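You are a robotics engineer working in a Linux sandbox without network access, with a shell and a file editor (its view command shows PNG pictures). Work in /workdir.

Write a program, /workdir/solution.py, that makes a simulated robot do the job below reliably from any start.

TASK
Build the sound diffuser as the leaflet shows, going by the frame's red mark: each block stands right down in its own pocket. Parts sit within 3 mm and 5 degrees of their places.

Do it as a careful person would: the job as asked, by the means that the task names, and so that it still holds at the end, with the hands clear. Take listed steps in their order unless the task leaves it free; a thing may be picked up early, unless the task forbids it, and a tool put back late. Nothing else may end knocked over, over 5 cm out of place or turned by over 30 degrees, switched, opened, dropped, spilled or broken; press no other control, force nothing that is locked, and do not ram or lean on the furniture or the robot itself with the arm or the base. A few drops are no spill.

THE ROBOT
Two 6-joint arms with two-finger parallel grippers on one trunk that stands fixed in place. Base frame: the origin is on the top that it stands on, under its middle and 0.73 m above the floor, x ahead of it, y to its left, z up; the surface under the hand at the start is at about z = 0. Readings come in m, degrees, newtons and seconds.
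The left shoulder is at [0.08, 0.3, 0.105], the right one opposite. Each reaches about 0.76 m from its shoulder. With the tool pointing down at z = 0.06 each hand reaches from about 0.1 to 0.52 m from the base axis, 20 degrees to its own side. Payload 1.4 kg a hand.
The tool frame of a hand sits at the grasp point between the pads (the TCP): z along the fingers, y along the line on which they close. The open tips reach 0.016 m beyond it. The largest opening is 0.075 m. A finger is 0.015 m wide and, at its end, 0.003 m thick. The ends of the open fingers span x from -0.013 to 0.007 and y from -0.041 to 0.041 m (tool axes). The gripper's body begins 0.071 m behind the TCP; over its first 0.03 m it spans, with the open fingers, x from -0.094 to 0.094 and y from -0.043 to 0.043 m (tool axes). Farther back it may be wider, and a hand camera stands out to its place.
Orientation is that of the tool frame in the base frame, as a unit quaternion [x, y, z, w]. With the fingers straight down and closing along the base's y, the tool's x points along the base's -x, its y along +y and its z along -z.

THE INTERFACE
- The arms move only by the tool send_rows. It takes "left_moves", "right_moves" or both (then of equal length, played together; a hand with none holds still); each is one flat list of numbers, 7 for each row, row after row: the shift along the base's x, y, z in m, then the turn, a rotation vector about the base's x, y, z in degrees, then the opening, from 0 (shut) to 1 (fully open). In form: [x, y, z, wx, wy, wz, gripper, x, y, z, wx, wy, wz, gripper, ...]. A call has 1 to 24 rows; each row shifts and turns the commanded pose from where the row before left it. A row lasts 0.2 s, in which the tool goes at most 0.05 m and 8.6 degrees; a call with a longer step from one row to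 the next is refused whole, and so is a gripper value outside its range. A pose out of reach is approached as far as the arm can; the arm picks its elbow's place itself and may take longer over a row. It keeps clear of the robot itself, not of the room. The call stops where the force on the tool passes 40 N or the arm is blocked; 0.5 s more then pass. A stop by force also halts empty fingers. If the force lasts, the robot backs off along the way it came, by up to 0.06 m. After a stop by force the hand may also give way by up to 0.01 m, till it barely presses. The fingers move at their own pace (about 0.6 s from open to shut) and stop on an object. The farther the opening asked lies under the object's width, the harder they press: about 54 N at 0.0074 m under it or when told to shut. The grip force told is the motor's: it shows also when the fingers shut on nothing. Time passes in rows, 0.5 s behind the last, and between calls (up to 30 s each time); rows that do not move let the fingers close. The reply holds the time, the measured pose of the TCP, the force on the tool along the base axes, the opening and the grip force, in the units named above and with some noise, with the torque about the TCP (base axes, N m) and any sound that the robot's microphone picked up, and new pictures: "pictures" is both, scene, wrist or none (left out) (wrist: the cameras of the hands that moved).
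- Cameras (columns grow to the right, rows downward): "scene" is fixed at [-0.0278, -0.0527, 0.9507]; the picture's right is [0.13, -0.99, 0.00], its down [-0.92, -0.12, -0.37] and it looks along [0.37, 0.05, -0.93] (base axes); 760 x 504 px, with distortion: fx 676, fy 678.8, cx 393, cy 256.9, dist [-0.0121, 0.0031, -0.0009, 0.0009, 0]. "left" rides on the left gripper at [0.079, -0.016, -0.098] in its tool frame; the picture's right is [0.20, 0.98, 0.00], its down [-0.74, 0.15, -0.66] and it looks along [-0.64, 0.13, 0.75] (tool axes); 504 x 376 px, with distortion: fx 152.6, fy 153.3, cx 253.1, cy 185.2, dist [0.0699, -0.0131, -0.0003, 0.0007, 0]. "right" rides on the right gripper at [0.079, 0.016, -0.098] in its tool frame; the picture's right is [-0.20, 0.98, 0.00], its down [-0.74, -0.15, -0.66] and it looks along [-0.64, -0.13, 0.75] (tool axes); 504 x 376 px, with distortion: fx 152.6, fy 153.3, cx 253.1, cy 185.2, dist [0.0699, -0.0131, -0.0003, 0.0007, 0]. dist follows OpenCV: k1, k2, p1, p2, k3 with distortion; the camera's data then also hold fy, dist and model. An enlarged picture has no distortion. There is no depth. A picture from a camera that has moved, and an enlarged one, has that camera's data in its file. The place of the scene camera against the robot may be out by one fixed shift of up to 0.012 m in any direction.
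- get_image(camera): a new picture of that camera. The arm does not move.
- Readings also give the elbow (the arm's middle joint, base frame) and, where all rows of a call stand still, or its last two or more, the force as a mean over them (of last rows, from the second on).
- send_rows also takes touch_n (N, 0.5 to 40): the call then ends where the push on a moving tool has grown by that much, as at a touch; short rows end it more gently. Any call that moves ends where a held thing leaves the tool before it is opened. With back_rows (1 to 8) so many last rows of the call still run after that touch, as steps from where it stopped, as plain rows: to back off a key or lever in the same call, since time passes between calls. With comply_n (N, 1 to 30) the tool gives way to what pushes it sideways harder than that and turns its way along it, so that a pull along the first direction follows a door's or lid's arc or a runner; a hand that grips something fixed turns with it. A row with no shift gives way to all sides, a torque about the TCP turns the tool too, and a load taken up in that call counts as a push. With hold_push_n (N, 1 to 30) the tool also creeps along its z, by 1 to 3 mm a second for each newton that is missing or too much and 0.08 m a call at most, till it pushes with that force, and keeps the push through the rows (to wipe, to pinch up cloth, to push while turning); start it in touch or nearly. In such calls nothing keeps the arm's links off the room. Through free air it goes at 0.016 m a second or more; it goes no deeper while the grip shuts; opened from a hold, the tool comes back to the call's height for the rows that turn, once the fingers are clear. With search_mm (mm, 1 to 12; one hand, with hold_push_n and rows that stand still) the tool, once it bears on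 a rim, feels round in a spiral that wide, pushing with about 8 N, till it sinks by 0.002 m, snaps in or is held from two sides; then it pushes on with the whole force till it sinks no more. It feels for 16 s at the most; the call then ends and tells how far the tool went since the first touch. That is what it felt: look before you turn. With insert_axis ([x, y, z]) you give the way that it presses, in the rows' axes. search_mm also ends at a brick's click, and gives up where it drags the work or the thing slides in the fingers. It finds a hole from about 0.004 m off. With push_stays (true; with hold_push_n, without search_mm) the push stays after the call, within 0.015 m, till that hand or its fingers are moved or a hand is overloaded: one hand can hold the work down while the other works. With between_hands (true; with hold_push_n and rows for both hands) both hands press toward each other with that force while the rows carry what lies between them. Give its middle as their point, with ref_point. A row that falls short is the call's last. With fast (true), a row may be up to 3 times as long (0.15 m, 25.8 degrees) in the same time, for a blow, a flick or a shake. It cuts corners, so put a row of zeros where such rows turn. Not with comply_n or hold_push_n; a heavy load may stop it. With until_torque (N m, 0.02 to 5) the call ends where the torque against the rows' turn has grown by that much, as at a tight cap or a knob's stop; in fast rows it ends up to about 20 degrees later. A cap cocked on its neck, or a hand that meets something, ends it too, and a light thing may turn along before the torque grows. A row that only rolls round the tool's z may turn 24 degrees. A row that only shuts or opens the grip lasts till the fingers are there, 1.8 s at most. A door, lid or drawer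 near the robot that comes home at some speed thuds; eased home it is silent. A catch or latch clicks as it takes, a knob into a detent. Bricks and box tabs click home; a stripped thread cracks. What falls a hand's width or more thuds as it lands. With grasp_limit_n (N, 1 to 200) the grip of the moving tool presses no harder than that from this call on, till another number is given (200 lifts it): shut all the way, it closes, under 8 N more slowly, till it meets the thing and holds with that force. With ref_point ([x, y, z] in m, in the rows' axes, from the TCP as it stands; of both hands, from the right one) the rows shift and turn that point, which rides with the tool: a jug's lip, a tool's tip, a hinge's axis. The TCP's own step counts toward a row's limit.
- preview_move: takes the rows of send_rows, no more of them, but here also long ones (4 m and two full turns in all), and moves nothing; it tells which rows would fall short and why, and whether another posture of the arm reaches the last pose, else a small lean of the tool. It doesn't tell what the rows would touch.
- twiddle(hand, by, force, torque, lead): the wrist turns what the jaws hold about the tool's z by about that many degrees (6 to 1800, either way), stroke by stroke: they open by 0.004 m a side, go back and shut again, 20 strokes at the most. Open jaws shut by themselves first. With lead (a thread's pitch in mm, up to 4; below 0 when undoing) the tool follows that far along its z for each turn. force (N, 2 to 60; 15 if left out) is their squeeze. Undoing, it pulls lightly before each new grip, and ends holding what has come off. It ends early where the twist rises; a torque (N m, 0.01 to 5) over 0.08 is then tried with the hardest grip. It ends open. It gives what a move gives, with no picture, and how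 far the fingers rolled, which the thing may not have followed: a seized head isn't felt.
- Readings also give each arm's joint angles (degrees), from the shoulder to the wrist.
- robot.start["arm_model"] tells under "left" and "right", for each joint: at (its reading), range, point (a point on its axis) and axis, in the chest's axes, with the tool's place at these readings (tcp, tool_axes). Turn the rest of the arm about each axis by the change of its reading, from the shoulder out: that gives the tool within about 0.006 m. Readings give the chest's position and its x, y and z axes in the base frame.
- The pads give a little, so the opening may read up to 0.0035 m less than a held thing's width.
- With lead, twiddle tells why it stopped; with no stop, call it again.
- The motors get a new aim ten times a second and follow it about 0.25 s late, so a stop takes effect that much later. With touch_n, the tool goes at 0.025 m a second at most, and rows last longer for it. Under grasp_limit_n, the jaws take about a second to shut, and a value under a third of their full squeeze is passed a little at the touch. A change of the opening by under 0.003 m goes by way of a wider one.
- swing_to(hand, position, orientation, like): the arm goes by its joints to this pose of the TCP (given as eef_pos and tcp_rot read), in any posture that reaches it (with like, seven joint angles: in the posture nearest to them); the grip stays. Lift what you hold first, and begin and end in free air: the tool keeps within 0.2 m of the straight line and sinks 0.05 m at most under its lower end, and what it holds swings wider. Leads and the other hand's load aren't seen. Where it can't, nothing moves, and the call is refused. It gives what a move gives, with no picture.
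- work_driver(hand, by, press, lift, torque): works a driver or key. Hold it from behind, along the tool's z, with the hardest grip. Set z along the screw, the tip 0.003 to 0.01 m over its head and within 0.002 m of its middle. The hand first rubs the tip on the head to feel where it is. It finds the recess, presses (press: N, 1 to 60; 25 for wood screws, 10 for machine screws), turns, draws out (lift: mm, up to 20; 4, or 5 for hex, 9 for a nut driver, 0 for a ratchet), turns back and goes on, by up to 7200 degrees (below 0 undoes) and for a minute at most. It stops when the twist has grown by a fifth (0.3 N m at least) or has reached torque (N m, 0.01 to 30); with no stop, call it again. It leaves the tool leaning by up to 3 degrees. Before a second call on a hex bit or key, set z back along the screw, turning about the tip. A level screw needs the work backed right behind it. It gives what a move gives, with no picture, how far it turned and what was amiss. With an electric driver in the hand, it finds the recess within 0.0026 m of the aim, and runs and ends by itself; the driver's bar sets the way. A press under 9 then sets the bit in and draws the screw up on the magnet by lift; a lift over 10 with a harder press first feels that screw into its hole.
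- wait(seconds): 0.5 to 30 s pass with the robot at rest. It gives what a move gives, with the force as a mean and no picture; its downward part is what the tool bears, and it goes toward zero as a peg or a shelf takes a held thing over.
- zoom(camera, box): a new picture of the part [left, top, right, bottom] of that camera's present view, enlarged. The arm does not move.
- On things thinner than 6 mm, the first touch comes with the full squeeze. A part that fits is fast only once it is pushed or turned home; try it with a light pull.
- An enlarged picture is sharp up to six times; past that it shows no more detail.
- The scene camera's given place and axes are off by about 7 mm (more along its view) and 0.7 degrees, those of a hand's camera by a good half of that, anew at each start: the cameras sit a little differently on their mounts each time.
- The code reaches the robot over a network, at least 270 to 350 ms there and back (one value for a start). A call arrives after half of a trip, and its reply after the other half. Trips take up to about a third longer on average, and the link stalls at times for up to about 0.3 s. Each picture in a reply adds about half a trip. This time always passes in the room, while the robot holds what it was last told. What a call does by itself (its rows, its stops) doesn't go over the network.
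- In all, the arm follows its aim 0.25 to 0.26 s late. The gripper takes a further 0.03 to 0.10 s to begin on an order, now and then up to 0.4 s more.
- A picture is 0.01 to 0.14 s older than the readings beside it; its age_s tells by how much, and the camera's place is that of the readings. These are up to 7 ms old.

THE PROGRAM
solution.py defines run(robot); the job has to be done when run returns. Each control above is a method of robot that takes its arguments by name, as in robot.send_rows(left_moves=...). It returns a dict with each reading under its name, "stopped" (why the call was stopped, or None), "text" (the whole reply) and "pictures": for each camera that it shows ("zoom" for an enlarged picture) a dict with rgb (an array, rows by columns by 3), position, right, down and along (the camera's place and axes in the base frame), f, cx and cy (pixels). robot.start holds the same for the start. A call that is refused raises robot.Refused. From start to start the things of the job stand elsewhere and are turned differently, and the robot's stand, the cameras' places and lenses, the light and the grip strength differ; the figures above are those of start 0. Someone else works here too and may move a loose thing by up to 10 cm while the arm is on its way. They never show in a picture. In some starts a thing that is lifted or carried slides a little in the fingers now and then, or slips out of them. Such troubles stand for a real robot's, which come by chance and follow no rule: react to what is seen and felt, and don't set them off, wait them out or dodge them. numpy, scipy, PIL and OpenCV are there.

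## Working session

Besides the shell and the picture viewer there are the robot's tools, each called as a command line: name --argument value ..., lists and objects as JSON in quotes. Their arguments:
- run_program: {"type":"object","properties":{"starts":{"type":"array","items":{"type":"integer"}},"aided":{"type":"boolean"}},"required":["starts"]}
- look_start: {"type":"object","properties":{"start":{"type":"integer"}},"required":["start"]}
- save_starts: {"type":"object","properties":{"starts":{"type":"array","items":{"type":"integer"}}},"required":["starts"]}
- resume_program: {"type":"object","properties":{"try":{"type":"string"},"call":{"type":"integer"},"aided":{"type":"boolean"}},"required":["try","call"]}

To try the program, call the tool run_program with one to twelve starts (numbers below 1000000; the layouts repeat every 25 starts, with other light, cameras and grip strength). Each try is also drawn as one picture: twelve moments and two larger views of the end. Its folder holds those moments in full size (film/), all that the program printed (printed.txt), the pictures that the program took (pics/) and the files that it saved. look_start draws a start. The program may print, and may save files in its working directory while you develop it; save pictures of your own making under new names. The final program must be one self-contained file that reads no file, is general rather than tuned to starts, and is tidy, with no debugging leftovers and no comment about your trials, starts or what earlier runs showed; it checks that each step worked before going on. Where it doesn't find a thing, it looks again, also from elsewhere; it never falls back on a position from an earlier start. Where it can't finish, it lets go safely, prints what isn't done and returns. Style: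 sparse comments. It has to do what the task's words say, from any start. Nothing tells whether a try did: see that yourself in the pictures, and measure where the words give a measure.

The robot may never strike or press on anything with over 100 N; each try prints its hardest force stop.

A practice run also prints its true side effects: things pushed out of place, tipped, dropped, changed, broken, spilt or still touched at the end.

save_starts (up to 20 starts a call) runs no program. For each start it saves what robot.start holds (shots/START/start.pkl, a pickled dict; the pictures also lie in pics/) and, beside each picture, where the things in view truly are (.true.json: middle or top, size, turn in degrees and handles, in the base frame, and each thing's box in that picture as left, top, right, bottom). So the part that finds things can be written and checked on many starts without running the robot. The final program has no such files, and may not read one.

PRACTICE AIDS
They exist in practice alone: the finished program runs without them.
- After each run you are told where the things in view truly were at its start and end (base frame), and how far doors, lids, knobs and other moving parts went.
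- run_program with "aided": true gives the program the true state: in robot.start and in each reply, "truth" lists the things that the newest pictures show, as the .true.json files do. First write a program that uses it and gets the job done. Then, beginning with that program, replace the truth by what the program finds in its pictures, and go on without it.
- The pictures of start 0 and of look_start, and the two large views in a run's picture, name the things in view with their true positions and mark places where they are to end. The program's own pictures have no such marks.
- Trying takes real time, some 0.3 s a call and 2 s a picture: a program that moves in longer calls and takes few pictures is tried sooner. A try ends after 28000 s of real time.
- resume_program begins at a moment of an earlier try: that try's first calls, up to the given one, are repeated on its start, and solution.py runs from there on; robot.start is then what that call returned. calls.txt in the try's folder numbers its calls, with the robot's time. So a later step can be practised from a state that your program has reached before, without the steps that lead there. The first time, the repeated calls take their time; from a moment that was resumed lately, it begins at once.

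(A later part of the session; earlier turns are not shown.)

```bash
cd /workdir && wc -l src/*.py && cat src/kin.py src/model.py
```

```text
  101 src/find.py
  148 src/kin.py
  151 src/model.py
   91 src/move.py
   37 src/p4.py
   23 src/p5.py
  229 src/plan.py
  256 src/see.py
  171 src/world.py
 1207 total
import math

import cv2
import numpy as np
from scipy import ndimage
from scipy.spatial.transform import Rotation

RAD = math.pi / 180
HANDS = ("left", "right")
X, Y, Z = range(3)
RANDOM = np.random.default_rng(0)


# ---------------------------------------------------------------- poses

def pose(R=None, p=(0, 0, 0)):
    R, p = np.eye(3) if R is None else R, np.asarray(p)
    T = np.zeros((R.shape[:-2] or p.shape[:-1]) + (4, 4))
    T[..., :3, :3], T[..., :3, 3], T[..., 3, 3] = R, p, 1
    return T


def inv(T):
    return pose(T[:3, :3].T, -T[:3, :3].T @ T[:3, 3])


def apply(T, pts):
    return np.asarray(pts) @ T[:3, :3].T + T[:3, 3]


def rot(v):
    return cv2.Rodrigues(np.asarray(v, float))[0]


def rotvec(R):
    v = np.array([R[2, 1] - R[1, 2], R[0, 2] - R[2, 0], R[1, 0] - R[0, 1]]) / 2
    sine, cosine = np.linalg.norm(v), (R[0, 0] + R[1, 1] + R[2, 2] - 1) / 2
    if cosine < -0.9:
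        return Rotation.from_matrix(R[:3, :3]).as_rotvec()
    return v * math.atan2(sine, cosine) / max(sine, 1e-15)


def turns(axis, angle):
    """Rotations about the x, y or z axis, for one angle or an array of them."""
    i, j = (axis + 1) % 3, (axis + 2) % 3
    R = np.zeros(np.shape(angle) + (3, 3))
    R[..., axis, axis] = 1
    R[..., i, i] = R[..., j, j] = np.cos(angle)
    R[..., j, i] = np.sin(angle)
    R[..., i, j] = -R[..., j, i]
    return R


def shifted(T, d):
    return pose(T[:3, :3], T[:3, 3] + d)


def nudged(T, x, about=None):
    """T turned by x[:3] about its own origin, or the given point, and shifted by x[3:]."""
    about = T[:3, 3] if about is None else about
    R = rot(x[:3])
    return pose(R @ T[:3, :3], R @ (T[:3, 3] - about) + about + x[3:])


def nudge_all(T, xs):
    out = np.tile(T, (len(xs), 1, 1))
    out[:, :3, :3] = Rotation.from_rotvec(xs[:, :3]).as_matrix() @ T[:3, :3]
    out[:, :3, 3] += xs[:, 3:]
    return out


def yaw_of(T):
    return math.atan2(T[1, 0], T[0, 0])


def wrap(a, period=2 * math.pi):
    return (a + period / 2) % period - period / 2


def tool_axes(yaw, lean):
    """Fingers down, closing across the heading yaw, the tips leaning ahead by lean."""
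    return turns(Z, yaw) @ turns(Y, math.pi - lean)


def blend(A, B, t):
    return pose(rot(t * rotvec(B[:3, :3] @ A[:3, :3].T)) @ A[:3, :3], A[:3, 3] + t * (B[:3, 3] - A[:3, 3]))


def apart(A, B):
    return np.linalg.norm(A[:3, 3] - B[:3, 3]), np.linalg.norm(rotvec(A[:3, :3] @ B[:3, :3].T))


# ---------------------------------------------------------------- arm kinematics

class Kinematics:
    """Joints: base yaw, three pitches, the wrist's side tilt and its roll."""
    LOW = np.array([-140, -88, 2, -88, -88, -118]) * RAD
    HIGH = np.array([140, 118, 175, 88, 88, 118]) * RAD

    def __init__(self, model, chest):
        pts = np.array(model["point"]) + chest
        at = np.array(model["at"]) * RAD
        axes = np.array(model["tool_axes"])
        self.base = pts[0, :2]
        self.offset = np.linalg.norm(pts[1, :2] - self.base)
        self.height = pts[1, 2]
        self.upper = np.linalg.norm(pts[3] - pts[1])
        fore = pts[4] - pts[3]
        self.fore = np.linalg.norm(fore)
        self.bend = math.acos(fore[2] / self.fore) - at[1] - at[3]
        side = np.array(model["axis"][5])
        wrist = pts[5] + side * ((pts[6] - pts[5]) @ side)
        self.neck = np.linalg.norm(wrist - pts[4])
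        self.tcp = axes @ (np.array(model["tcp"]) + chest - wrist) * [1, 0, 1]

    def links(self, q):
        """Shoulder, elbow, the forearm's end and the wrist's centre."""
        angles = np.cumsum(q[..., :4] * [0, 1, 1, 1], -1) + [0, 0, self.bend, 0]
        lengths = np.array([0, self.upper, self.fore, self.neck])
        r = self.offset + np.cumsum(lengths * np.sin(angles), -1)
        z = self.height + np.cumsum(lengths * np.cos(angles), -1)
        return np.stack([self.base[0] + r * np.cos(q[..., :1]), self.base[1] + r * np.sin(q[..., :1]), z], -1)

    def forward(self, q):
        R = turns(Z, q[..., 0]) @ turns(Y, q[..., 1:4].sum(-1)) @ turns(X, q[..., 4]) @ turns(Z, q[..., 5])
        return pose(R, self.links(q)[..., 3, :] + R @ self.tcp)

    def inverse(self, T):
        R = T[:3, :3]
        w = T[:3, 3] - R @ self.tcp
        dx, dy = w[0] - self.base[0], w[1] - self.base[1]
        yaw = math.atan2(dy, dx)
        M = turns(Z, -yaw) @ R
        pitch = math.atan2(M[0, 2], M[2, 2]) % (2 * math.pi)
        r = math.hypot(dx, dy) - self.offset - self.neck * math.sin(pitch)
        z = w[2] - self.height - self.neck * math.cos(pitch)
        c = (r * r + z * z - self.upper ** 2 - self.fore ** 2) / (2 * self.upper * self.fore)
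        if abs(c) > 1:
            return None
        elbow = math.acos(c)
        lift = math.atan2(r, z) - math.atan2(self.fore * math.sin(elbow), self.upper + self.fore * c)
        elbow -= self.bend
        return np.array([yaw, lift, elbow, pitch - lift - elbow,
                         -math.asin(min(1, max(-1, M[1, 2]))), math.atan2(M[1, 0], M[1, 1])])

    def room(self, q):
        """The least room that any joint has left; the elbow is kept from straightening."""
        return min((q - self.LOW).min(), (self.HIGH - q).min(), q[2] + self.bend - 12 * RAD)


# ---------------------------------------------------------------- the parts

SIDE = 0.042
LENGTHS = (0.030, 0.055, 0.080, 0.105)
NAMES = ("short", "medium", "long", "extra long")
CREAM, TEAL, ORANGE, BROWN, BLACK, RED, STRIP, PAPER, TABLE = range(9)
# The leaflet's view from above: the far row first, left to right, the red mark nearest.
PATTERN = ((ORANGE, CREAM, BROWN, TEAL),
           (BROWN, TEAL, ORANGE, CREAM),
           (CREAM, BROWN, TEAL, ORANGE),
           (TEAL, ORANGE, CREAM, BROWN))
PITCH, WALL, INNER, OUTER = 0.0465, 0.003, 0.0915, 0.1035
FLOOR, RIM, MARK = 0.020, 0.032, 0.0465
AXES = np.eye(3)


class Shape:
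    """Solid boxes, and points on edges and faces with the colour that each should show."""

    def __init__(self, boxes, edges, faces):
        self.boxes = np.array(boxes, float)
        self.at, self.along, self.n1, self.n2, self.colour, self.crease, self.line = map(np.array, zip(*edges))
        self.face_at, self.face_normal, self.face_colour = map(np.array, zip(*faces))
        self.points = np.r_[self.at, self.face_at]
        self.bounds = np.array([self.boxes[:, 0].min(0), self.boxes[:, 1].max(0)])
        self.radius = np.linalg.norm(self.boxes, axis=2).max()


def block_shape(kind, spacing):
    half = np.array([SIDE, SIDE, LENGTHS[kind]]) / 2
    edges, faces, line = [], [], 0
    for k in range(3):
        a, b = AXES[k - 1], AXES[k - 2]
        n = max(2, round(2 * half[k] / spacing))
        for s, t in ((1, 1), (1, -1), (-1, 1), (-1, -1)):
            line += 1
            for u in (np.arange(n) + 0.5) / n * 2 - 1:
                edges.append(((s * a + t * b + 0.9 * u * AXES[k]) * half, AXES[k], s * a, t * b, kind, True, line))
            for side in (1, -1):
                faces.append(((0.55 * (s * a + t * b) + side * AXES[k]) * half, side * AXES[k], kind))
    return Shape([[-half, half]], edges, faces)


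def frame_shape(per_pocket):
    """The origin is on the table under the middle; the red mark is on the -x side."""
    up = AXES[2]
    boxes, edges, faces, line = [[[-OUTER, -OUTER, 0], [OUTER, OUTER, FLOOR]]], [], [], 0
    steps = ((np.arange(per_pocket) + 0.5) / per_pocket - 0.5) * 0.8
    spots = [(j - 1.5 + t) * PITCH for j in range(4) for t in steps]
    for a, b in ((AXES[0], AXES[1]), (AXES[1], AXES[0])):
        for k in (-1, 0, 1):
            middle, half = a * k * PITCH, a * WALL / 2 + b * INNER
            boxes.append([middle - half, middle + half + up * RIM])
            for s in (1, -1):
                for z, n2 in ((RIM, up), (FLOOR, -up)):
                    line += 1
                    edges += [(middle + a * s * WALL / 2 + b * t + up * z, b, a * s, n2, STRIP, False, line)
                              for t in spots]
        for s in (1, -1):
            middle, half = a * s * (INNER + OUTER) / 2, a * (OUTER - INNER) / 2 + b * OUTER
            boxes.append([middle - half, middle + half + up * RIM])
            line += 2
            for t in spots:
                marked = a[0] * s < 0 and abs(t) < MARK
                edges.append((a * s * OUTER + b * t + up * RIM, b, a * s, up, RED if marked else BLACK, False, line))
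                edges.append((a * s * OUTER + b * t, b, a * s, -up, BLACK, False, line - 1))
                faces.append((middle + b * t + up * RIM, up, RED if marked else BLACK))
    faces += [(np.array([(i - 1.5) * PITCH, (j - 1.5) * PITCH, FLOOR]), up, BLACK)
              for i in range(4) for j in range(4)]
    return Shape(boxes, edges, faces)


# A leaflet and its stand: x out of its back, z up its face from the middle of its lower edge.
LEAFLET, LEAFLET_LEAN = np.array([[0, -0.21, 0], [0.15, 0.21, 0.297]]), 30 * RAD


def pocket_pose(row, col):
    """Where the block of this pocket stands, in the frame's axes."""
    return pose(None, [(1.5 - row) * PITCH, (1.5 - col) * PITCH, FLOOR + LENGTHS[PATTERN[row][col]] / 2])


def hidden_by(boxes, T, eye, pts):
    """Which points have one of the boxes between them and the eye."""
    p = (pts - T[:3, 3]) @ T[:3, :3]
    ray = (eye - T[:3, 3]) @ T[:3, :3] - p
    ray = np.where(np.abs(ray) < 1e-9, 1e-9, ray)[:, None]
    a = (boxes[:, 0] + 2e-4 - p[:, None]) / ray
    b = (boxes[:, 1] - 2e-4 - p[:, None]) / ray
    enter, leave = np.minimum(a, b).max(2), np.maximum(a, b).min(2)
    return ((enter < leave) & (leave > 0) & (enter < 1)).any(1)


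# ---------------------------------------------------------------- the hand's shape, in tool axes

OPENING, FINGER_BACK = 0.075, 0.007
# A finger's cross-sections in mm: z, the edge that faces away from the camera, the thickness.
FINGER = np.array([[16, -7.2, 2.1], [8, -14.4, 3.8], [0, -20.8, 4.6], [-10, -27.3, 6.3], [-20, -33.9, 10.2],
                   [-30, -41.2, 14.5], [-40, -62, 18], [-56, -99, 24], [-71, -99, 24]]) / 1000


def finger_corners(gap, side):
    return np.array([[x, side * (gap / 2 + y), z] for z, front, thick in FINGER
                     for x in (front, FINGER_BACK) for y in (0, thick)])


def fingers_shape():
    """The outline of the open fingers as the hand's camera sees them."""
    x, y, z = AXES
    edges, faces = [], []
    for side in (1, -1):
        corners = finger_corners(OPENING + 0.001, side).reshape(-1, 4, 3)[:6]
        for line, (nodes, out) in enumerate(((corners[:, 0], -side * y), (corners[:, 3], side * y))):
            for a, b in zip(nodes, nodes[1:]):
                edges += [(a + t * (b - a), (b - a) / np.linalg.norm(b - a), x - z + out, z - x + out, BLACK, False,
                           3 * (side + 1) + line) for t in (0.17, 0.5, 0.83)]
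        edges += [(corners[0, 2:].mean(0), y, x, z - x / 2, BLACK, False, 3 * (side + 1) + 2)] * 2
        faces += [((c[0] + c[3]) / 2, x, BLACK) for c in corners[1:]]
    return Shape([[-0.04 * np.ones(3), -0.04 * np.ones(3)]], edges, faces)


FRAME, FINGERS = 4, 5
FINE = [block_shape(k, 0.004) for k in range(4)] + [frame_shape(5), fingers_shape()]
COARSE = [block_shape(k, 0.012) for k in range(4)] + [frame_shape(2), fingers_shape()]


def hand_points(hand, gap):
    """Points on the hand's skin, each with a radius."""
    pts = []
    for z in (0.016, 0.01, 0.004, -0.003, -0.01, -0.018, -0.026, -0.034, -0.042, -0.049, -0.056, -0.07):
        front, thick = (np.interp(-z, -FINGER[:, 0], FINGER[:, k]) for k in (1, 2))
        for x in np.linspace(front, FINGER_BACK, 2 if z > -0.02 else 3 if z > -0.05 else 6):
            pts += [(x, s * (gap / 2 + y), z, 0) for s in (1, -1) for y in (0, thick + 0.001)]
    pts += [(x, y, -0.083, 0.012) for x in (-0.086, -0.058, -0.031, -0.004) for y in (-0.033, 0, 0.033)]
    pts += [(-0.05, 0, -0.105, 0.042), (-0.044, 0, -0.145, 0.034)]
    y = -0.018 if hand == "left" else 0.018
    pts += [(0.089, y, -0.109, 0.018)] + [(0.089 - t, y * (1 - 7 * t), -0.109 - 0.13 * t, 0.008) for t in (0.03, 0.06)]
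    return np.array(pts)


def block_points(kind):
    half = np.array([SIDE, SIDE, LENGTHS[kind]]) / 2
    return np.r_[COARSE[kind].at, CORNERS * half]


def box_distance(pts, T, box):
    """Signed distances of points from a box."""
    d = np.abs((pts - T[:3, 3]) @ T[:3, :3] - (box[0] + box[1]) / 2) - (box[1] - box[0]) / 2
    return np.sqrt((np.maximum(d, 0) ** 2).sum(-1)) + np.minimum(d.max(-1), 0)
```

```bash
cd /workdir && cat src/see.py src/world.py
```

```text
# ---------------------------------------------------------------- pictures

TURNS = 8
# Log colours as brightness, red against green and green against blue; and weighted for finding edges.
TONES = np.array([[1 / 3, 1 / 3, 1 / 3], [1, -1, 0], [0, 1, -1]], np.float32)
EDGE_MIX = np.array([[0.33, 0.45, 0.22], [1.2, -1.2, 0], [0, 0.7, -0.7]], np.float32)
# Each material's tones against the table's, lit and shaded, with their spread.
MATERIALS = {CREAM: [((0.3, -0.06, -0.04), (0.25, 0.04, 0.06)), ((-0.35, 0.02, 0.06), (0.35, 0.05, 0.08))],
             TEAL: [((-0.26, -0.7, -0.3), (0.3, 0.12, 0.08)), ((-0.8, -0.6, -0.22), (0.4, 0.15, 0.08))],
             ORANGE: [((-0.2, 0.35, 0.3), (0.3, 0.06, 0.11)), ((-0.66, 0.4, 0.47), (0.4, 0.06, 0.12))],
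             BROWN: [((-0.55, 0.1, -0.08), (0.3, 0.04, 0.08)), ((-1.0, 0.17, 0.04), (0.35, 0.045, 0.1))],
             BLACK: [((-0.5, -0.12, -0.25), (0.3, 0.05, 0.07)), ((-1.1, -0.07, -0.18), (0.3, 0.06, 0.08))],
             RED: [((-0.23, 0.79, -0.22), (0.3, 0.15, 0.1))],
             PAPER: [((0.4, -0.13, -0.23), (0.25, 0.04, 0.05))],
             TABLE: [((-0.05, 0, 0), (0.3, 0.03, 0.05))]}


def spread(degrees, mm):
    return np.r_[np.broadcast_to(degrees, 3) * RAD, np.broadcast_to(mm, 3) / 1000]


FIT_FLOOR = np.diag(spread(0.08, 0.12) ** 2)


def camera_pose(pic):
    axes = np.c_[pic["right"], pic["down"], pic["along"]]
    return pose(Rotation.from_matrix(axes).as_matrix(), pic["position"])


def log_colours(rgb):
    return np.log(cv2.GaussianBlur(np.asarray(rgb, np.float32), (0, 0), 0.9) + 12)


def table_tint(rgb):
    """The tint of the wooden table in a wide picture."""
    tones = log_colours(rgb).reshape(-1, 3) @ TONES[1:].T
    tint = np.array([0.22, 0.37])
    for width in (0.15, 0.08, 0.06):
        wood = (np.abs(tones - tint) < [0.8 * width, width]).all(1)
        if wood.any():
            tint = np.median(tones[wood], 0)
    return tint


def home_in(score, starts, step, tolerance, rounds=7):
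    """A random search for the best nudge, ever narrower and stricter."""
    xs = starts
    for k in range(rounds):
        best = xs[np.argsort(-score(xs, tolerance * 0.7 ** k))[:8]]
        xs = np.r_[best, np.repeat(best, 16, 0) + RANDOM.normal(size=(16 * len(best), 6)) * step * 0.7 ** k]
    return best[0]


class Picture:
    """An undistorted picture; T is the camera's pose as far as it is known."""

    def __init__(self, pic, camera, tint, reading=None, tool=None, gap=None):
        self.camera, self.reading = camera, reading
        self.told = self.T = camera_pose(pic)
        self.f, self.centre = pic["f"], np.array([pic["cx"], pic["cy"]])
        rgb = np.asarray(pic["rgb"], np.uint8)
        self.size = np.array(rgb.shape[1::-1])
        usable = np.ones(rgb.shape[:2], np.uint8)
        if pic.get("dist") is not None:
            lens = np.array([[self.f, 0, pic["cx"]], [0, pic.get("fy", self.f), pic["cy"]], [0, 0, 1]])
            ideal = lens.copy()
            ideal[1, 1] = self.f
            maps = cv2.initUndistortRectifyMap(lens, np.array(pic["dist"], float), None, ideal,
                                               rgb.shape[1::-1], cv2.CV_32FC1)
            rgb = cv2.remap(rgb, *maps, cv2.INTER_CUBIC, borderMode=cv2.BORDER_REPLICATE)
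            usable = cv2.remap(usable, *maps, cv2.INTER_NEAREST)
        self.rgb = rgb
        self.inside = cv2.erode(usable, np.ones((5, 5), np.uint8), borderValue=0) > 0
        self.usable = self.inside if tool is None else self.inside & ~self.hand_mask(self.T @ tool, gap)
        self.linear = cv2.GaussianBlur((rgb.astype(np.float32) / 255) ** 2.2, (0, 0), 0.7)
        self.log = log_colours(rgb)
        self.colours = self.colour_maps(tint)
        self.edge_maps = {}

    def hand_mask(self, tool, gap):
        mask = np.zeros(self.size[::-1], np.uint8)
        parts = [finger_corners(gap, s)[k:k + 8] for s in (1, -1) for k in range(0, 4 * len(FINGER) - 4, 4)]
        parts.append(CORNERS * [0.052, 0.064, 0.02] + [-0.046, 0, -0.085])
        parts.append(CORNERS * [0.03, 0.03, 0.03] + [-0.044, 0, -0.12])
        for part in parts:
            px = self.project(apply(tool, part))[0]
            cv2.fillConvexPoly(mask, cv2.convexHull(np.clip(px, -5e3, 5e3).astype(np.int32)), 1)
        return cv2.distanceTransform(1 - mask, cv2.DIST_L2, 3) < 0.02 * self.f

    def colour_maps(self, tint):
        """How much each pixel looks like each material, from 0 to 1, at half the size."""
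        tones = self.log[::2, ::2] @ TONES.T - np.r_[0, tint].astype(np.float32)
        wood = (np.abs(tones[..., 1:]) < [0.035, 0.06]).all(2)
        tones[..., 0] -= np.median(tones[wood, 0]) if wood.mean() > 0.04 else np.percentile(tones[..., 0], 90) - 0.2
        maps = np.zeros((TABLE + 1,) + wood.shape, np.float32)
        for material, kinds in MATERIALS.items():
            off = np.min([(((tones - np.float32(mean)) / np.float32(sigma)) ** 2).sum(2) for mean, sigma in kinds], 0)
            maps[material] = 1 / (1 + (off / 7) ** 2)
        return maps

    def project(self, pts):
        """Pixels and depths of points of the base frame."""
        c = (pts - self.T[:3, 3]) @ self.T[:3, :3]
        depth = np.maximum(c[..., 2], 1e-3)
        return c[..., :2] * (self.f / depth[..., None]) + self.centre, depth

    def cells(self, px):
        px = np.clip(px + 0.5, 0, self.size - 1).astype(np.int32)
        return px[..., 1], px[..., 0]

    def colour_at(self, pts, colour, held=False):
        """How much the points look like the colour, and whether they are in view."""
        rows, cols = self.cells(self.project(pts)[0])
        return self.colours[colour, rows // 2, cols // 2], (self.inside if held else self.usable)[rows, cols]

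    def flow(self, px, depth, direction):
        """How a point's pixel moves when the point goes along the direction."""
        d = direction @ self.T[:3, :3]
        return (self.f * d[..., :2] - (px - self.centre) * d[..., 2:]) / depth[..., None]

    def edges(self, level):
        """Edge strength from 0 to 255 for each direction, widened by about 2 ** level pixels."""
        if level not in self.edge_maps:
            maps = self.edges(0) if level else self.sharp_edges()
            width = 2 ** level + 1 if level else 3
            maps = [cv2.dilate(m, np.ones((width, width), np.uint8)) for m in maps]
            self.edge_maps[level] = np.array([cv2.GaussianBlur(m, (0, 0), 0.3 * width) for m in maps] if level else maps)
        return self.edge_maps[level]

    def sharp_edges(self):
        mix = cv2.transform(self.log, EDGE_MIX)
        gx, gy = cv2.Sobel(mix, -1, 1, 0) / 8, cv2.Sobel(mix, -1, 0, 1) / 8
        xx, yy, xy = (cv2.GaussianBlur(m.sum(2), (0, 0), 0.7) for m in (gx * gx, gy * gy, gx * gy))
        span = np.hypot(xx - yy, 2 * xy) + 1e-9
        size = np.sqrt(span)
        ridge = size / cv2.dilate(size, np.ones((3, 3), np.uint8))
        strength = np.clip((size - cv2.blur(size, (9, 9)) / 2) / 0.02 - 0.3, 0, 1) * ridge ** 2
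        agree = [((yy - xx) * math.cos(a) - 2 * xy * math.sin(a)) / span for a in np.arange(TURNS) * 2 * math.pi / TURNS]
        return [(255 * strength * np.clip(3 * a - 1.6, 0, 1)).astype(np.uint8) for a in agree]

    def unhidden(self, pts, solids):
        clear = np.ones(len(pts), bool)
        for boxes, T in solids:
            clear[clear] = ~hidden_by(boxes, T, self.T[:3, 3], pts[clear])
        return clear

    def match(self, shape, poses, tolerance, clear=True, held=False):
        """For many poses at once: how well edges and colours bear each out, and how much of it shows."""
        R, p, n = poses[:, :3, :3].transpose(0, 2, 1), poses[:, None, :3, 3], len(shape.at)
        clear = np.broadcast_to(clear, len(shape.points))
        eye = (self.T[:3, 3] - p) @ poses[:, :3, :3]
        front1, front2 = ((eye @ m.T)[:, 0] > (m * shape.at).sum(1) for m in (shape.n1, shape.n2))
        px, depth = self.project(shape.at @ R + p)
        cells = self.cells(px)
        tangent = self.flow(px, depth, shape.along @ R)
        turn = np.rint(np.arctan2(tangent[..., 1], tangent[..., 0]) * TURNS / math.pi).astype(int) % TURNS
        weight = (front1 ^ front2) + 0.4 * (front1 & front2 & shape.crease)
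        weight *= np.sqrt(np.abs(tangent).sum(2) * depth / self.f).clip(0, 1)
        seen = weight * (self.inside if held else self.usable)[cells] * clear[:n]
        scale = self.f * (seen / depth).sum() / (seen.sum() + 1e-9)
        level = int(np.clip(round(math.log2(tolerance * scale + 1e-9)), 0, 5))
        edge = (self.edges(level)[(turn,) + cells] * seen).sum(1) / 255 / (seen.sum(1) + 1e-9)
        like, in_view = self.colour_at(shape.face_at @ R + p, shape.face_colour, held)
        facing = (eye @ shape.face_normal.T)[:, 0] - (shape.face_normal * shape.face_at).sum(1)
        faces = np.clip(facing / np.linalg.norm(eye, axis=2), 0, 1) * in_view * clear[n:]
        colour = (like * faces).sum(1) / (faces.sum(1) + 1e-3)
        return edge * colour, seen.sum(1) / (weight.sum(1) + 1e-9)

    def judge(self, kind, T, solids, held=False):
        shape = FINE[kind]
        score, shown = self.match(shape, T[None], 0.0012, self.unhidden(apply(T, shape.points), solids), held)
        return score[0], shown[0]

    def fit(self, kind, T, doubt, solids, held=False):
        """The nudge of T that fits the picture best within the doubt, and what the edges tell of it."""
        shape, prior, x = COARSE[kind], np.linalg.inv(doubt), np.zeros(6)
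        sigma = np.sqrt(np.diag(doubt))
        loose = max(sigma[3:].max(), sigma[:3].max() * shape.radius)
        if loose * self.f / np.linalg.norm(T[:3, 3] - self.T[:3, 3]) > 1.2:
            clear = self.unhidden(apply(T, shape.points), solids)

            def score(xs, tolerance):
                good, shown = self.match(shape, nudge_all(T, xs), tolerance, clear, held)
                return good * np.minimum(1, 0.5 + 2 * shown) - 0.003 * (xs @ prior * xs).sum(1)

            starts = RANDOM.multivariate_normal(x, 1.7 * doubt, int(np.clip(loose * 1e5, 200, 3000)))
            x = home_in(score, np.r_[[x], starts], np.minimum(0.6 * sigma, spread(2.5, 7)), min(loose, 0.01))
        for reach in (4, 3, 2, 1.5, 1.5):
            S = nudged(T, x)
            rows, offset, weight, line = self.measure(kind, S, solids + [(FINE[kind].boxes, S)], reach, held)
            w = weight / (1 + (offset / (0.4 * reach)) ** 2) ** 1.5
            w /= 0.4 ** 2 * np.maximum(1, np.bincount(line, weight)[line] / 3)
            H = rows.T * w @ rows
            H, g = np.split(np.linalg.solve(np.eye(6) + H @ FIT_FLOOR, np.c_[H, rows.T @ (w * offset)]), [6], 1)
            pull = g[:, 0] + H @ x
            x = np.linalg.solve(prior + H, pull)
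        return x, H, pull

    def measure(self, kind, T, solids, reach, held):
        """Finds the shape's edges near where they are expected: how they move with a nudge, and how far off they are."""
        shape = FINE[kind]
        eye = apply(inv(T), self.T[:3, 3]) - shape.at
        eye /= np.linalg.norm(eye, axis=1)[:, None]
        f1, f2 = (eye * shape.n1).sum(1), (eye * shape.n2).sum(1)
        outline = (f1 * f2 < 0) & (np.maximum(f1, f2) > 0.03)
        crease = (np.minimum(f1, f2) > 0.12) & shape.crease
        pts = apply(T, shape.at)
        px, depth = self.project(pts)
        i = np.flatnonzero((outline | crease) & (self.inside if held else self.usable)[self.cells(px)] & (depth > 0.02))
        i = i[self.unhidden(pts[i], solids)]
        if len(i) < 4:
            return np.zeros((0, 6)), np.zeros(0), np.zeros(0), np.zeros(0, int)
        pts, px, depth = pts[i], px[i], depth[i]
        tangent = self.flow(px, depth, shape.along[i] @ T[:3, :3].T)
        length = np.linalg.norm(tangent, axis=1)
        tangent /= length[:, None] + 1e-9
        normal = tangent[:, ::-1] * [1, -1]
        outward = self.flow(px, depth, (shape.n1[i] + shape.n2[i]) @ T[:3, :3].T)
        normal *= np.where((outward * normal).sum(1) < 0, -1, 1)[:, None]

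        steps = np.arange(-2 * math.ceil(reach) - 6, 2 * math.ceil(reach) + 7) / 2
        line = px[:, None] + normal[:, None] * steps[:, None]

        def profile(image):
            return sum(cv2.remap(image, (line + k * tangent[:, None]).astype(np.float32), None, cv2.INTER_LINEAR,
                                 borderMode=cv2.BORDER_REPLICATE) for k in (-1.5, 0, 1.5)) / 3

        logs, linear = profile(self.log), profile(self.linear)
        change = (logs[:, 2:] - logs[:, :-2]) @ EDGE_MIX.T
        size = np.linalg.norm(change, axis=2)
        colour = shape.colour[i]
        size[(colour == STRIP)[:, None] & (change[..., 0] > 0)] = 0
        size[(colour == BLACK)[:, None] & (change[..., 0] < 0)] = 0
        peak = np.zeros_like(size)
        peak[:, 4:-4] = size[:, 4:-4] * (size[:, 4:-4] >= np.maximum(size[:, 3:-5], size[:, 5:-3]))
        merit = peak / (peak + 0.08) * np.exp(-0.5 * (steps[1:-1] / (0.7 * reach)) ** 2)
        k = np.clip(merit.argmax(1), 4, size.shape[1] - 5)
        rows = np.arange(len(i))[:, None]
        strength = peak[rows[:, 0], k]

        # The edge lies where the light, not its logarithm, changes fastest.
        near = k[:, None] + np.arange(-4, 5)
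        slope = (linear[:, 2:] - linear[:, :-2])[rows, near]
        scale = linear[rows, near + 1].mean(1, keepdims=True) + 0.004
        slope = (slope * slope[:, 4:5] / scale ** 2).sum(2)
        j = slope[:, 1:-1].argmax(1)[:, None] + 1
        before, top, after = slope[rows, j + [-1, 0, 1]].T
        offset = steps[1:-1][near[rows, j][:, 0]] + 0.25 * np.clip(
            (before - after) / np.minimum(before - 2 * top + after, -1e-12), -1, 1)

        weight = np.clip(strength / 0.04 - 0.4, 0, 1) * np.where(outline[i], 1, 0.6)
        weight *= np.minimum(1, length * 0.004 / 3)
        pull = np.c_[normal * self.f, -(normal * (px - self.centre)).sum(1)] / depth[:, None] @ self.T[:3, :3].T
        return np.c_[np.cross(pts - T[:3, 3], pull), pull], offset, weight, shape.line[i]


# ---------------------------------------------------------------- what is known

SLACK = spread(0.25, 0.9)
PARK = {"left": np.array([15, -15, 85, 80, 0, 0]) * RAD, "right": np.array([-15, -15, 85, 80, 0, 0]) * RAD}
SEEN, GONE = 0.45, 0.3


class Thing:
    """T is the pose in the axes of the parent: the room, a hand's name or the frame."""

    def __init__(self, kind, index):
        self.kind, self.index = kind, index
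        self.T, self.parent, self.pocket = np.eye(4), None, None
        self.known = False
        self.missed = self.score = self.failures = 0


class World:
    """A Kalman filter over the arms' and cameras' errors and the poses of all things."""

    def __init__(self, start):
        self.kin = {h: Kinematics(start["arm_model"][h], np.array(start["chest position"])) for h in HANDS}
        self.reading = {h: read_pose(start, h) for h in HANDS}
        self.eye = {h: inv(self.reading[h]) @ camera_pose(start["pictures"][h]) for h in HANDS}
        self.tint = {camera: table_tint(pic["rgb"]) for camera, pic in start["pictures"].items()}
        self.size = 0
        self.joints, self.base, self.mount, self.slack = ({h: self.claim(n) for h in HANDS} for n in (5, 6, 6, 6))
        self.mount["scene"] = self.claim(6)
        self.frame = Thing(FRAME, self.claim(6))
        self.blocks = [Thing(kind, self.claim(6)) for kind in range(4) for _ in range(4)]
        self.fingers = {h: Thing(FINGERS, self.claim(6)) for h in HANDS}
        self.leaflets, self.zones = [], []
        self.sightings = {h: 0 for h in HANDS}
        self.x, self.P = np.zeros(self.size), np.zeros((self.size, self.size))
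        self.restart(self.mount["scene"], spread(0.8, 10))
        for h in HANDS:
            self.restart(self.joints[h], np.array([0.5, 0.7, 2.5, 2.5, 2.2]) * RAD)
            self.restart(self.base[h], spread(0.8, [9, 7, 6]))
            self.restart(self.mount[h], spread(0.45, [3, 3, 5]))
            self.set(self.fingers[h], np.eye(4), spread(0.4, 0.5), h)

    def claim(self, n):
        self.size += n
        return np.arange(self.size - n, self.size)

    def restart(self, index, sigma):
        self.P[index], self.P[:, index] = 0, 0
        self.P[index, index] = np.square(sigma)

    def loosen(self, thing, sigma):
        self.P[thing.index, thing.index] += np.square(sigma)

    def set(self, thing, T, sigma, parent=None):
        thing.T, thing.parent, thing.known, thing.missed = T, parent, True, 0
        self.x[thing.index] = 0
        self.restart(thing.index, sigma)

    def things(self):
        return [t for t in [self.frame] + self.blocks if t.known]

    def parked(self, hand):
        return apart(self.reading[hand], self.kin[hand].forward(PARK[hand]))[0] < 0.03

    def calibrated(self, hand):
        return self.sightings[hand] >= 2

    def foot(self, hand):
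        return np.r_[self.kin[hand].base, 0]

    def stand(self, hand):
        return nudged(np.eye(4), self.x[self.base[hand]], self.foot(hand))

    def tool_at(self, hand, q):
        """The true pose of the tool at these motor angles."""
        return self.stand(hand) @ self.kin[hand].forward(q + np.r_[0, self.x[self.joints[hand]]])

    def angles(self, hand, T, room=2 * RAD):
        """The motor angles that bring the tool to T, or None."""
        kin = self.kin[hand]
        q = kin.inverse(inv(self.stand(hand)) @ T)
        if q is None:
            return None
        q[1:] -= self.x[self.joints[hand]]
        return q if kin.room(q) >= room else None

    def tool(self, hand, reading=None):
        q = self.kin[hand].inverse(self.reading[hand] if reading is None else reading)
        return nudged(self.tool_at(hand, q), self.x[self.slack[hand]])

    def mounted(self, hand):
        return self.eye[hand] @ nudged(np.eye(4), self.x[self.mount[hand]])

    def camera(self, pic):
        if pic.camera == "scene":
            return nudged(pic.told, self.x[self.mount["scene"]])
        return self.tool(pic.camera, pic.reading) @ self.mounted(pic.camera)

    def local(self, thing):
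        return nudged(thing.T, self.x[thing.index])

    def pose(self, thing):
        if thing.parent is None:
            return self.local(thing)
        return (self.tool(thing.parent) if thing.parent in HANDS else self.pose(thing.parent)) @ self.local(thing)

    def depends(self, item):
        """The entries of the state that a hand, the scene camera or a thing hangs on."""
        if item is None:
            return np.zeros(0, int)
        if item in HANDS:
            return np.r_[self.joints[item], self.base[item], self.slack[item], self.mount[item]]
        return self.mount[item] if item == "scene" else np.r_[item.index, self.depends(item.parent)]

    def solids(self, without=()):
        return ([(FINE[t.kind].boxes, self.pose(t)) for t in self.things() if t not in without]
                + [(LEAFLET[None], T) for T in self.leaflets])

    def new_posture(self, hand):
        """Forgets the play that the joints had at the last posture."""
        self.x[self.slack[hand]] = 0
        self.restart(self.slack[hand], SLACK)

    def link(self, pic, thing):
        """How the thing seems to turn and shift in the picture with each entry of the state."""
        T, A = self.pose(thing), np.zeros((6, self.size))
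        for i in np.union1d(self.depends(pic.camera), self.depends(thing)):
            self.x[i] += 1e-6
            S = pic.T @ inv(self.camera(pic)) @ self.pose(thing)
            self.x[i] -= 1e-6
            D = S[:3, :3] @ T[:3, :3].T
            A[:, i] = np.r_[D[2, 1], D[0, 2], D[1, 0], S[:3, 3] - T[:3, 3]] / 1e-6
        return A

    def sight(self, pic, thing, upset=np.zeros(6), least=SEEN):
        """Fits the thing to the picture and learns from it; upset is how far it may have been shifted.
        True if it is seen, False if it is not there, None if the picture cannot tell."""
        held, before = thing.parent == pic.camera, self.x.copy()
        solids = [] if thing.kind == FINGERS else self.solids([thing])
        pic.T = self.camera(pic)
        if pic.judge(thing.kind, self.pose(thing), solids, held)[1] < 0.15:
            return None
        upset_P = self.P.copy()
        upset_P[thing.index, thing.index] += np.square(upset)
        choices = [self.P, upset_P]
        for last in (False, True):
            T, A = self.pose(thing), self.link(pic, thing)
            doubts = [A @ P @ A.T + 1e-12 * np.eye(6) for P in choices]
            nudge, H, pull = pic.fit(thing.kind, T, doubts[-1], solids, held)
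            thing.score, shown = pic.judge(thing.kind, nudged(T, nudge), solids, held)
            if thing.score < least or shown < 0.15:
                self.x = before
                pic.T = self.camera(pic)
                return False if thing.score < GONE and shown > 0.6 else None
            shrink = [np.linalg.inv(np.eye(6) + H @ D) for D in doubts]
            k = np.argmax([pull @ D @ M @ pull + np.linalg.slogdet(M)[1] - 8 * j
                           for j, (D, M) in enumerate(zip(doubts, shrink))])
            choices = [choices[k]]
            gain = choices[0] @ A.T @ shrink[k]
            self.x = self.x + gain @ pull
            pic.T = self.camera(pic)
            if last or np.abs(nudge / spread(1, 5)).max() < 1:
                break
        P = choices[0] - gain @ H @ A @ choices[0]
        self.P = (P + P.T) / 2
        return True


def read_pose(reply, hand):
    return pose(Rotation.from_quat(reply[hand + "_tcp_rot"]).as_matrix(), reply[hand + "_eef_pos"])
```

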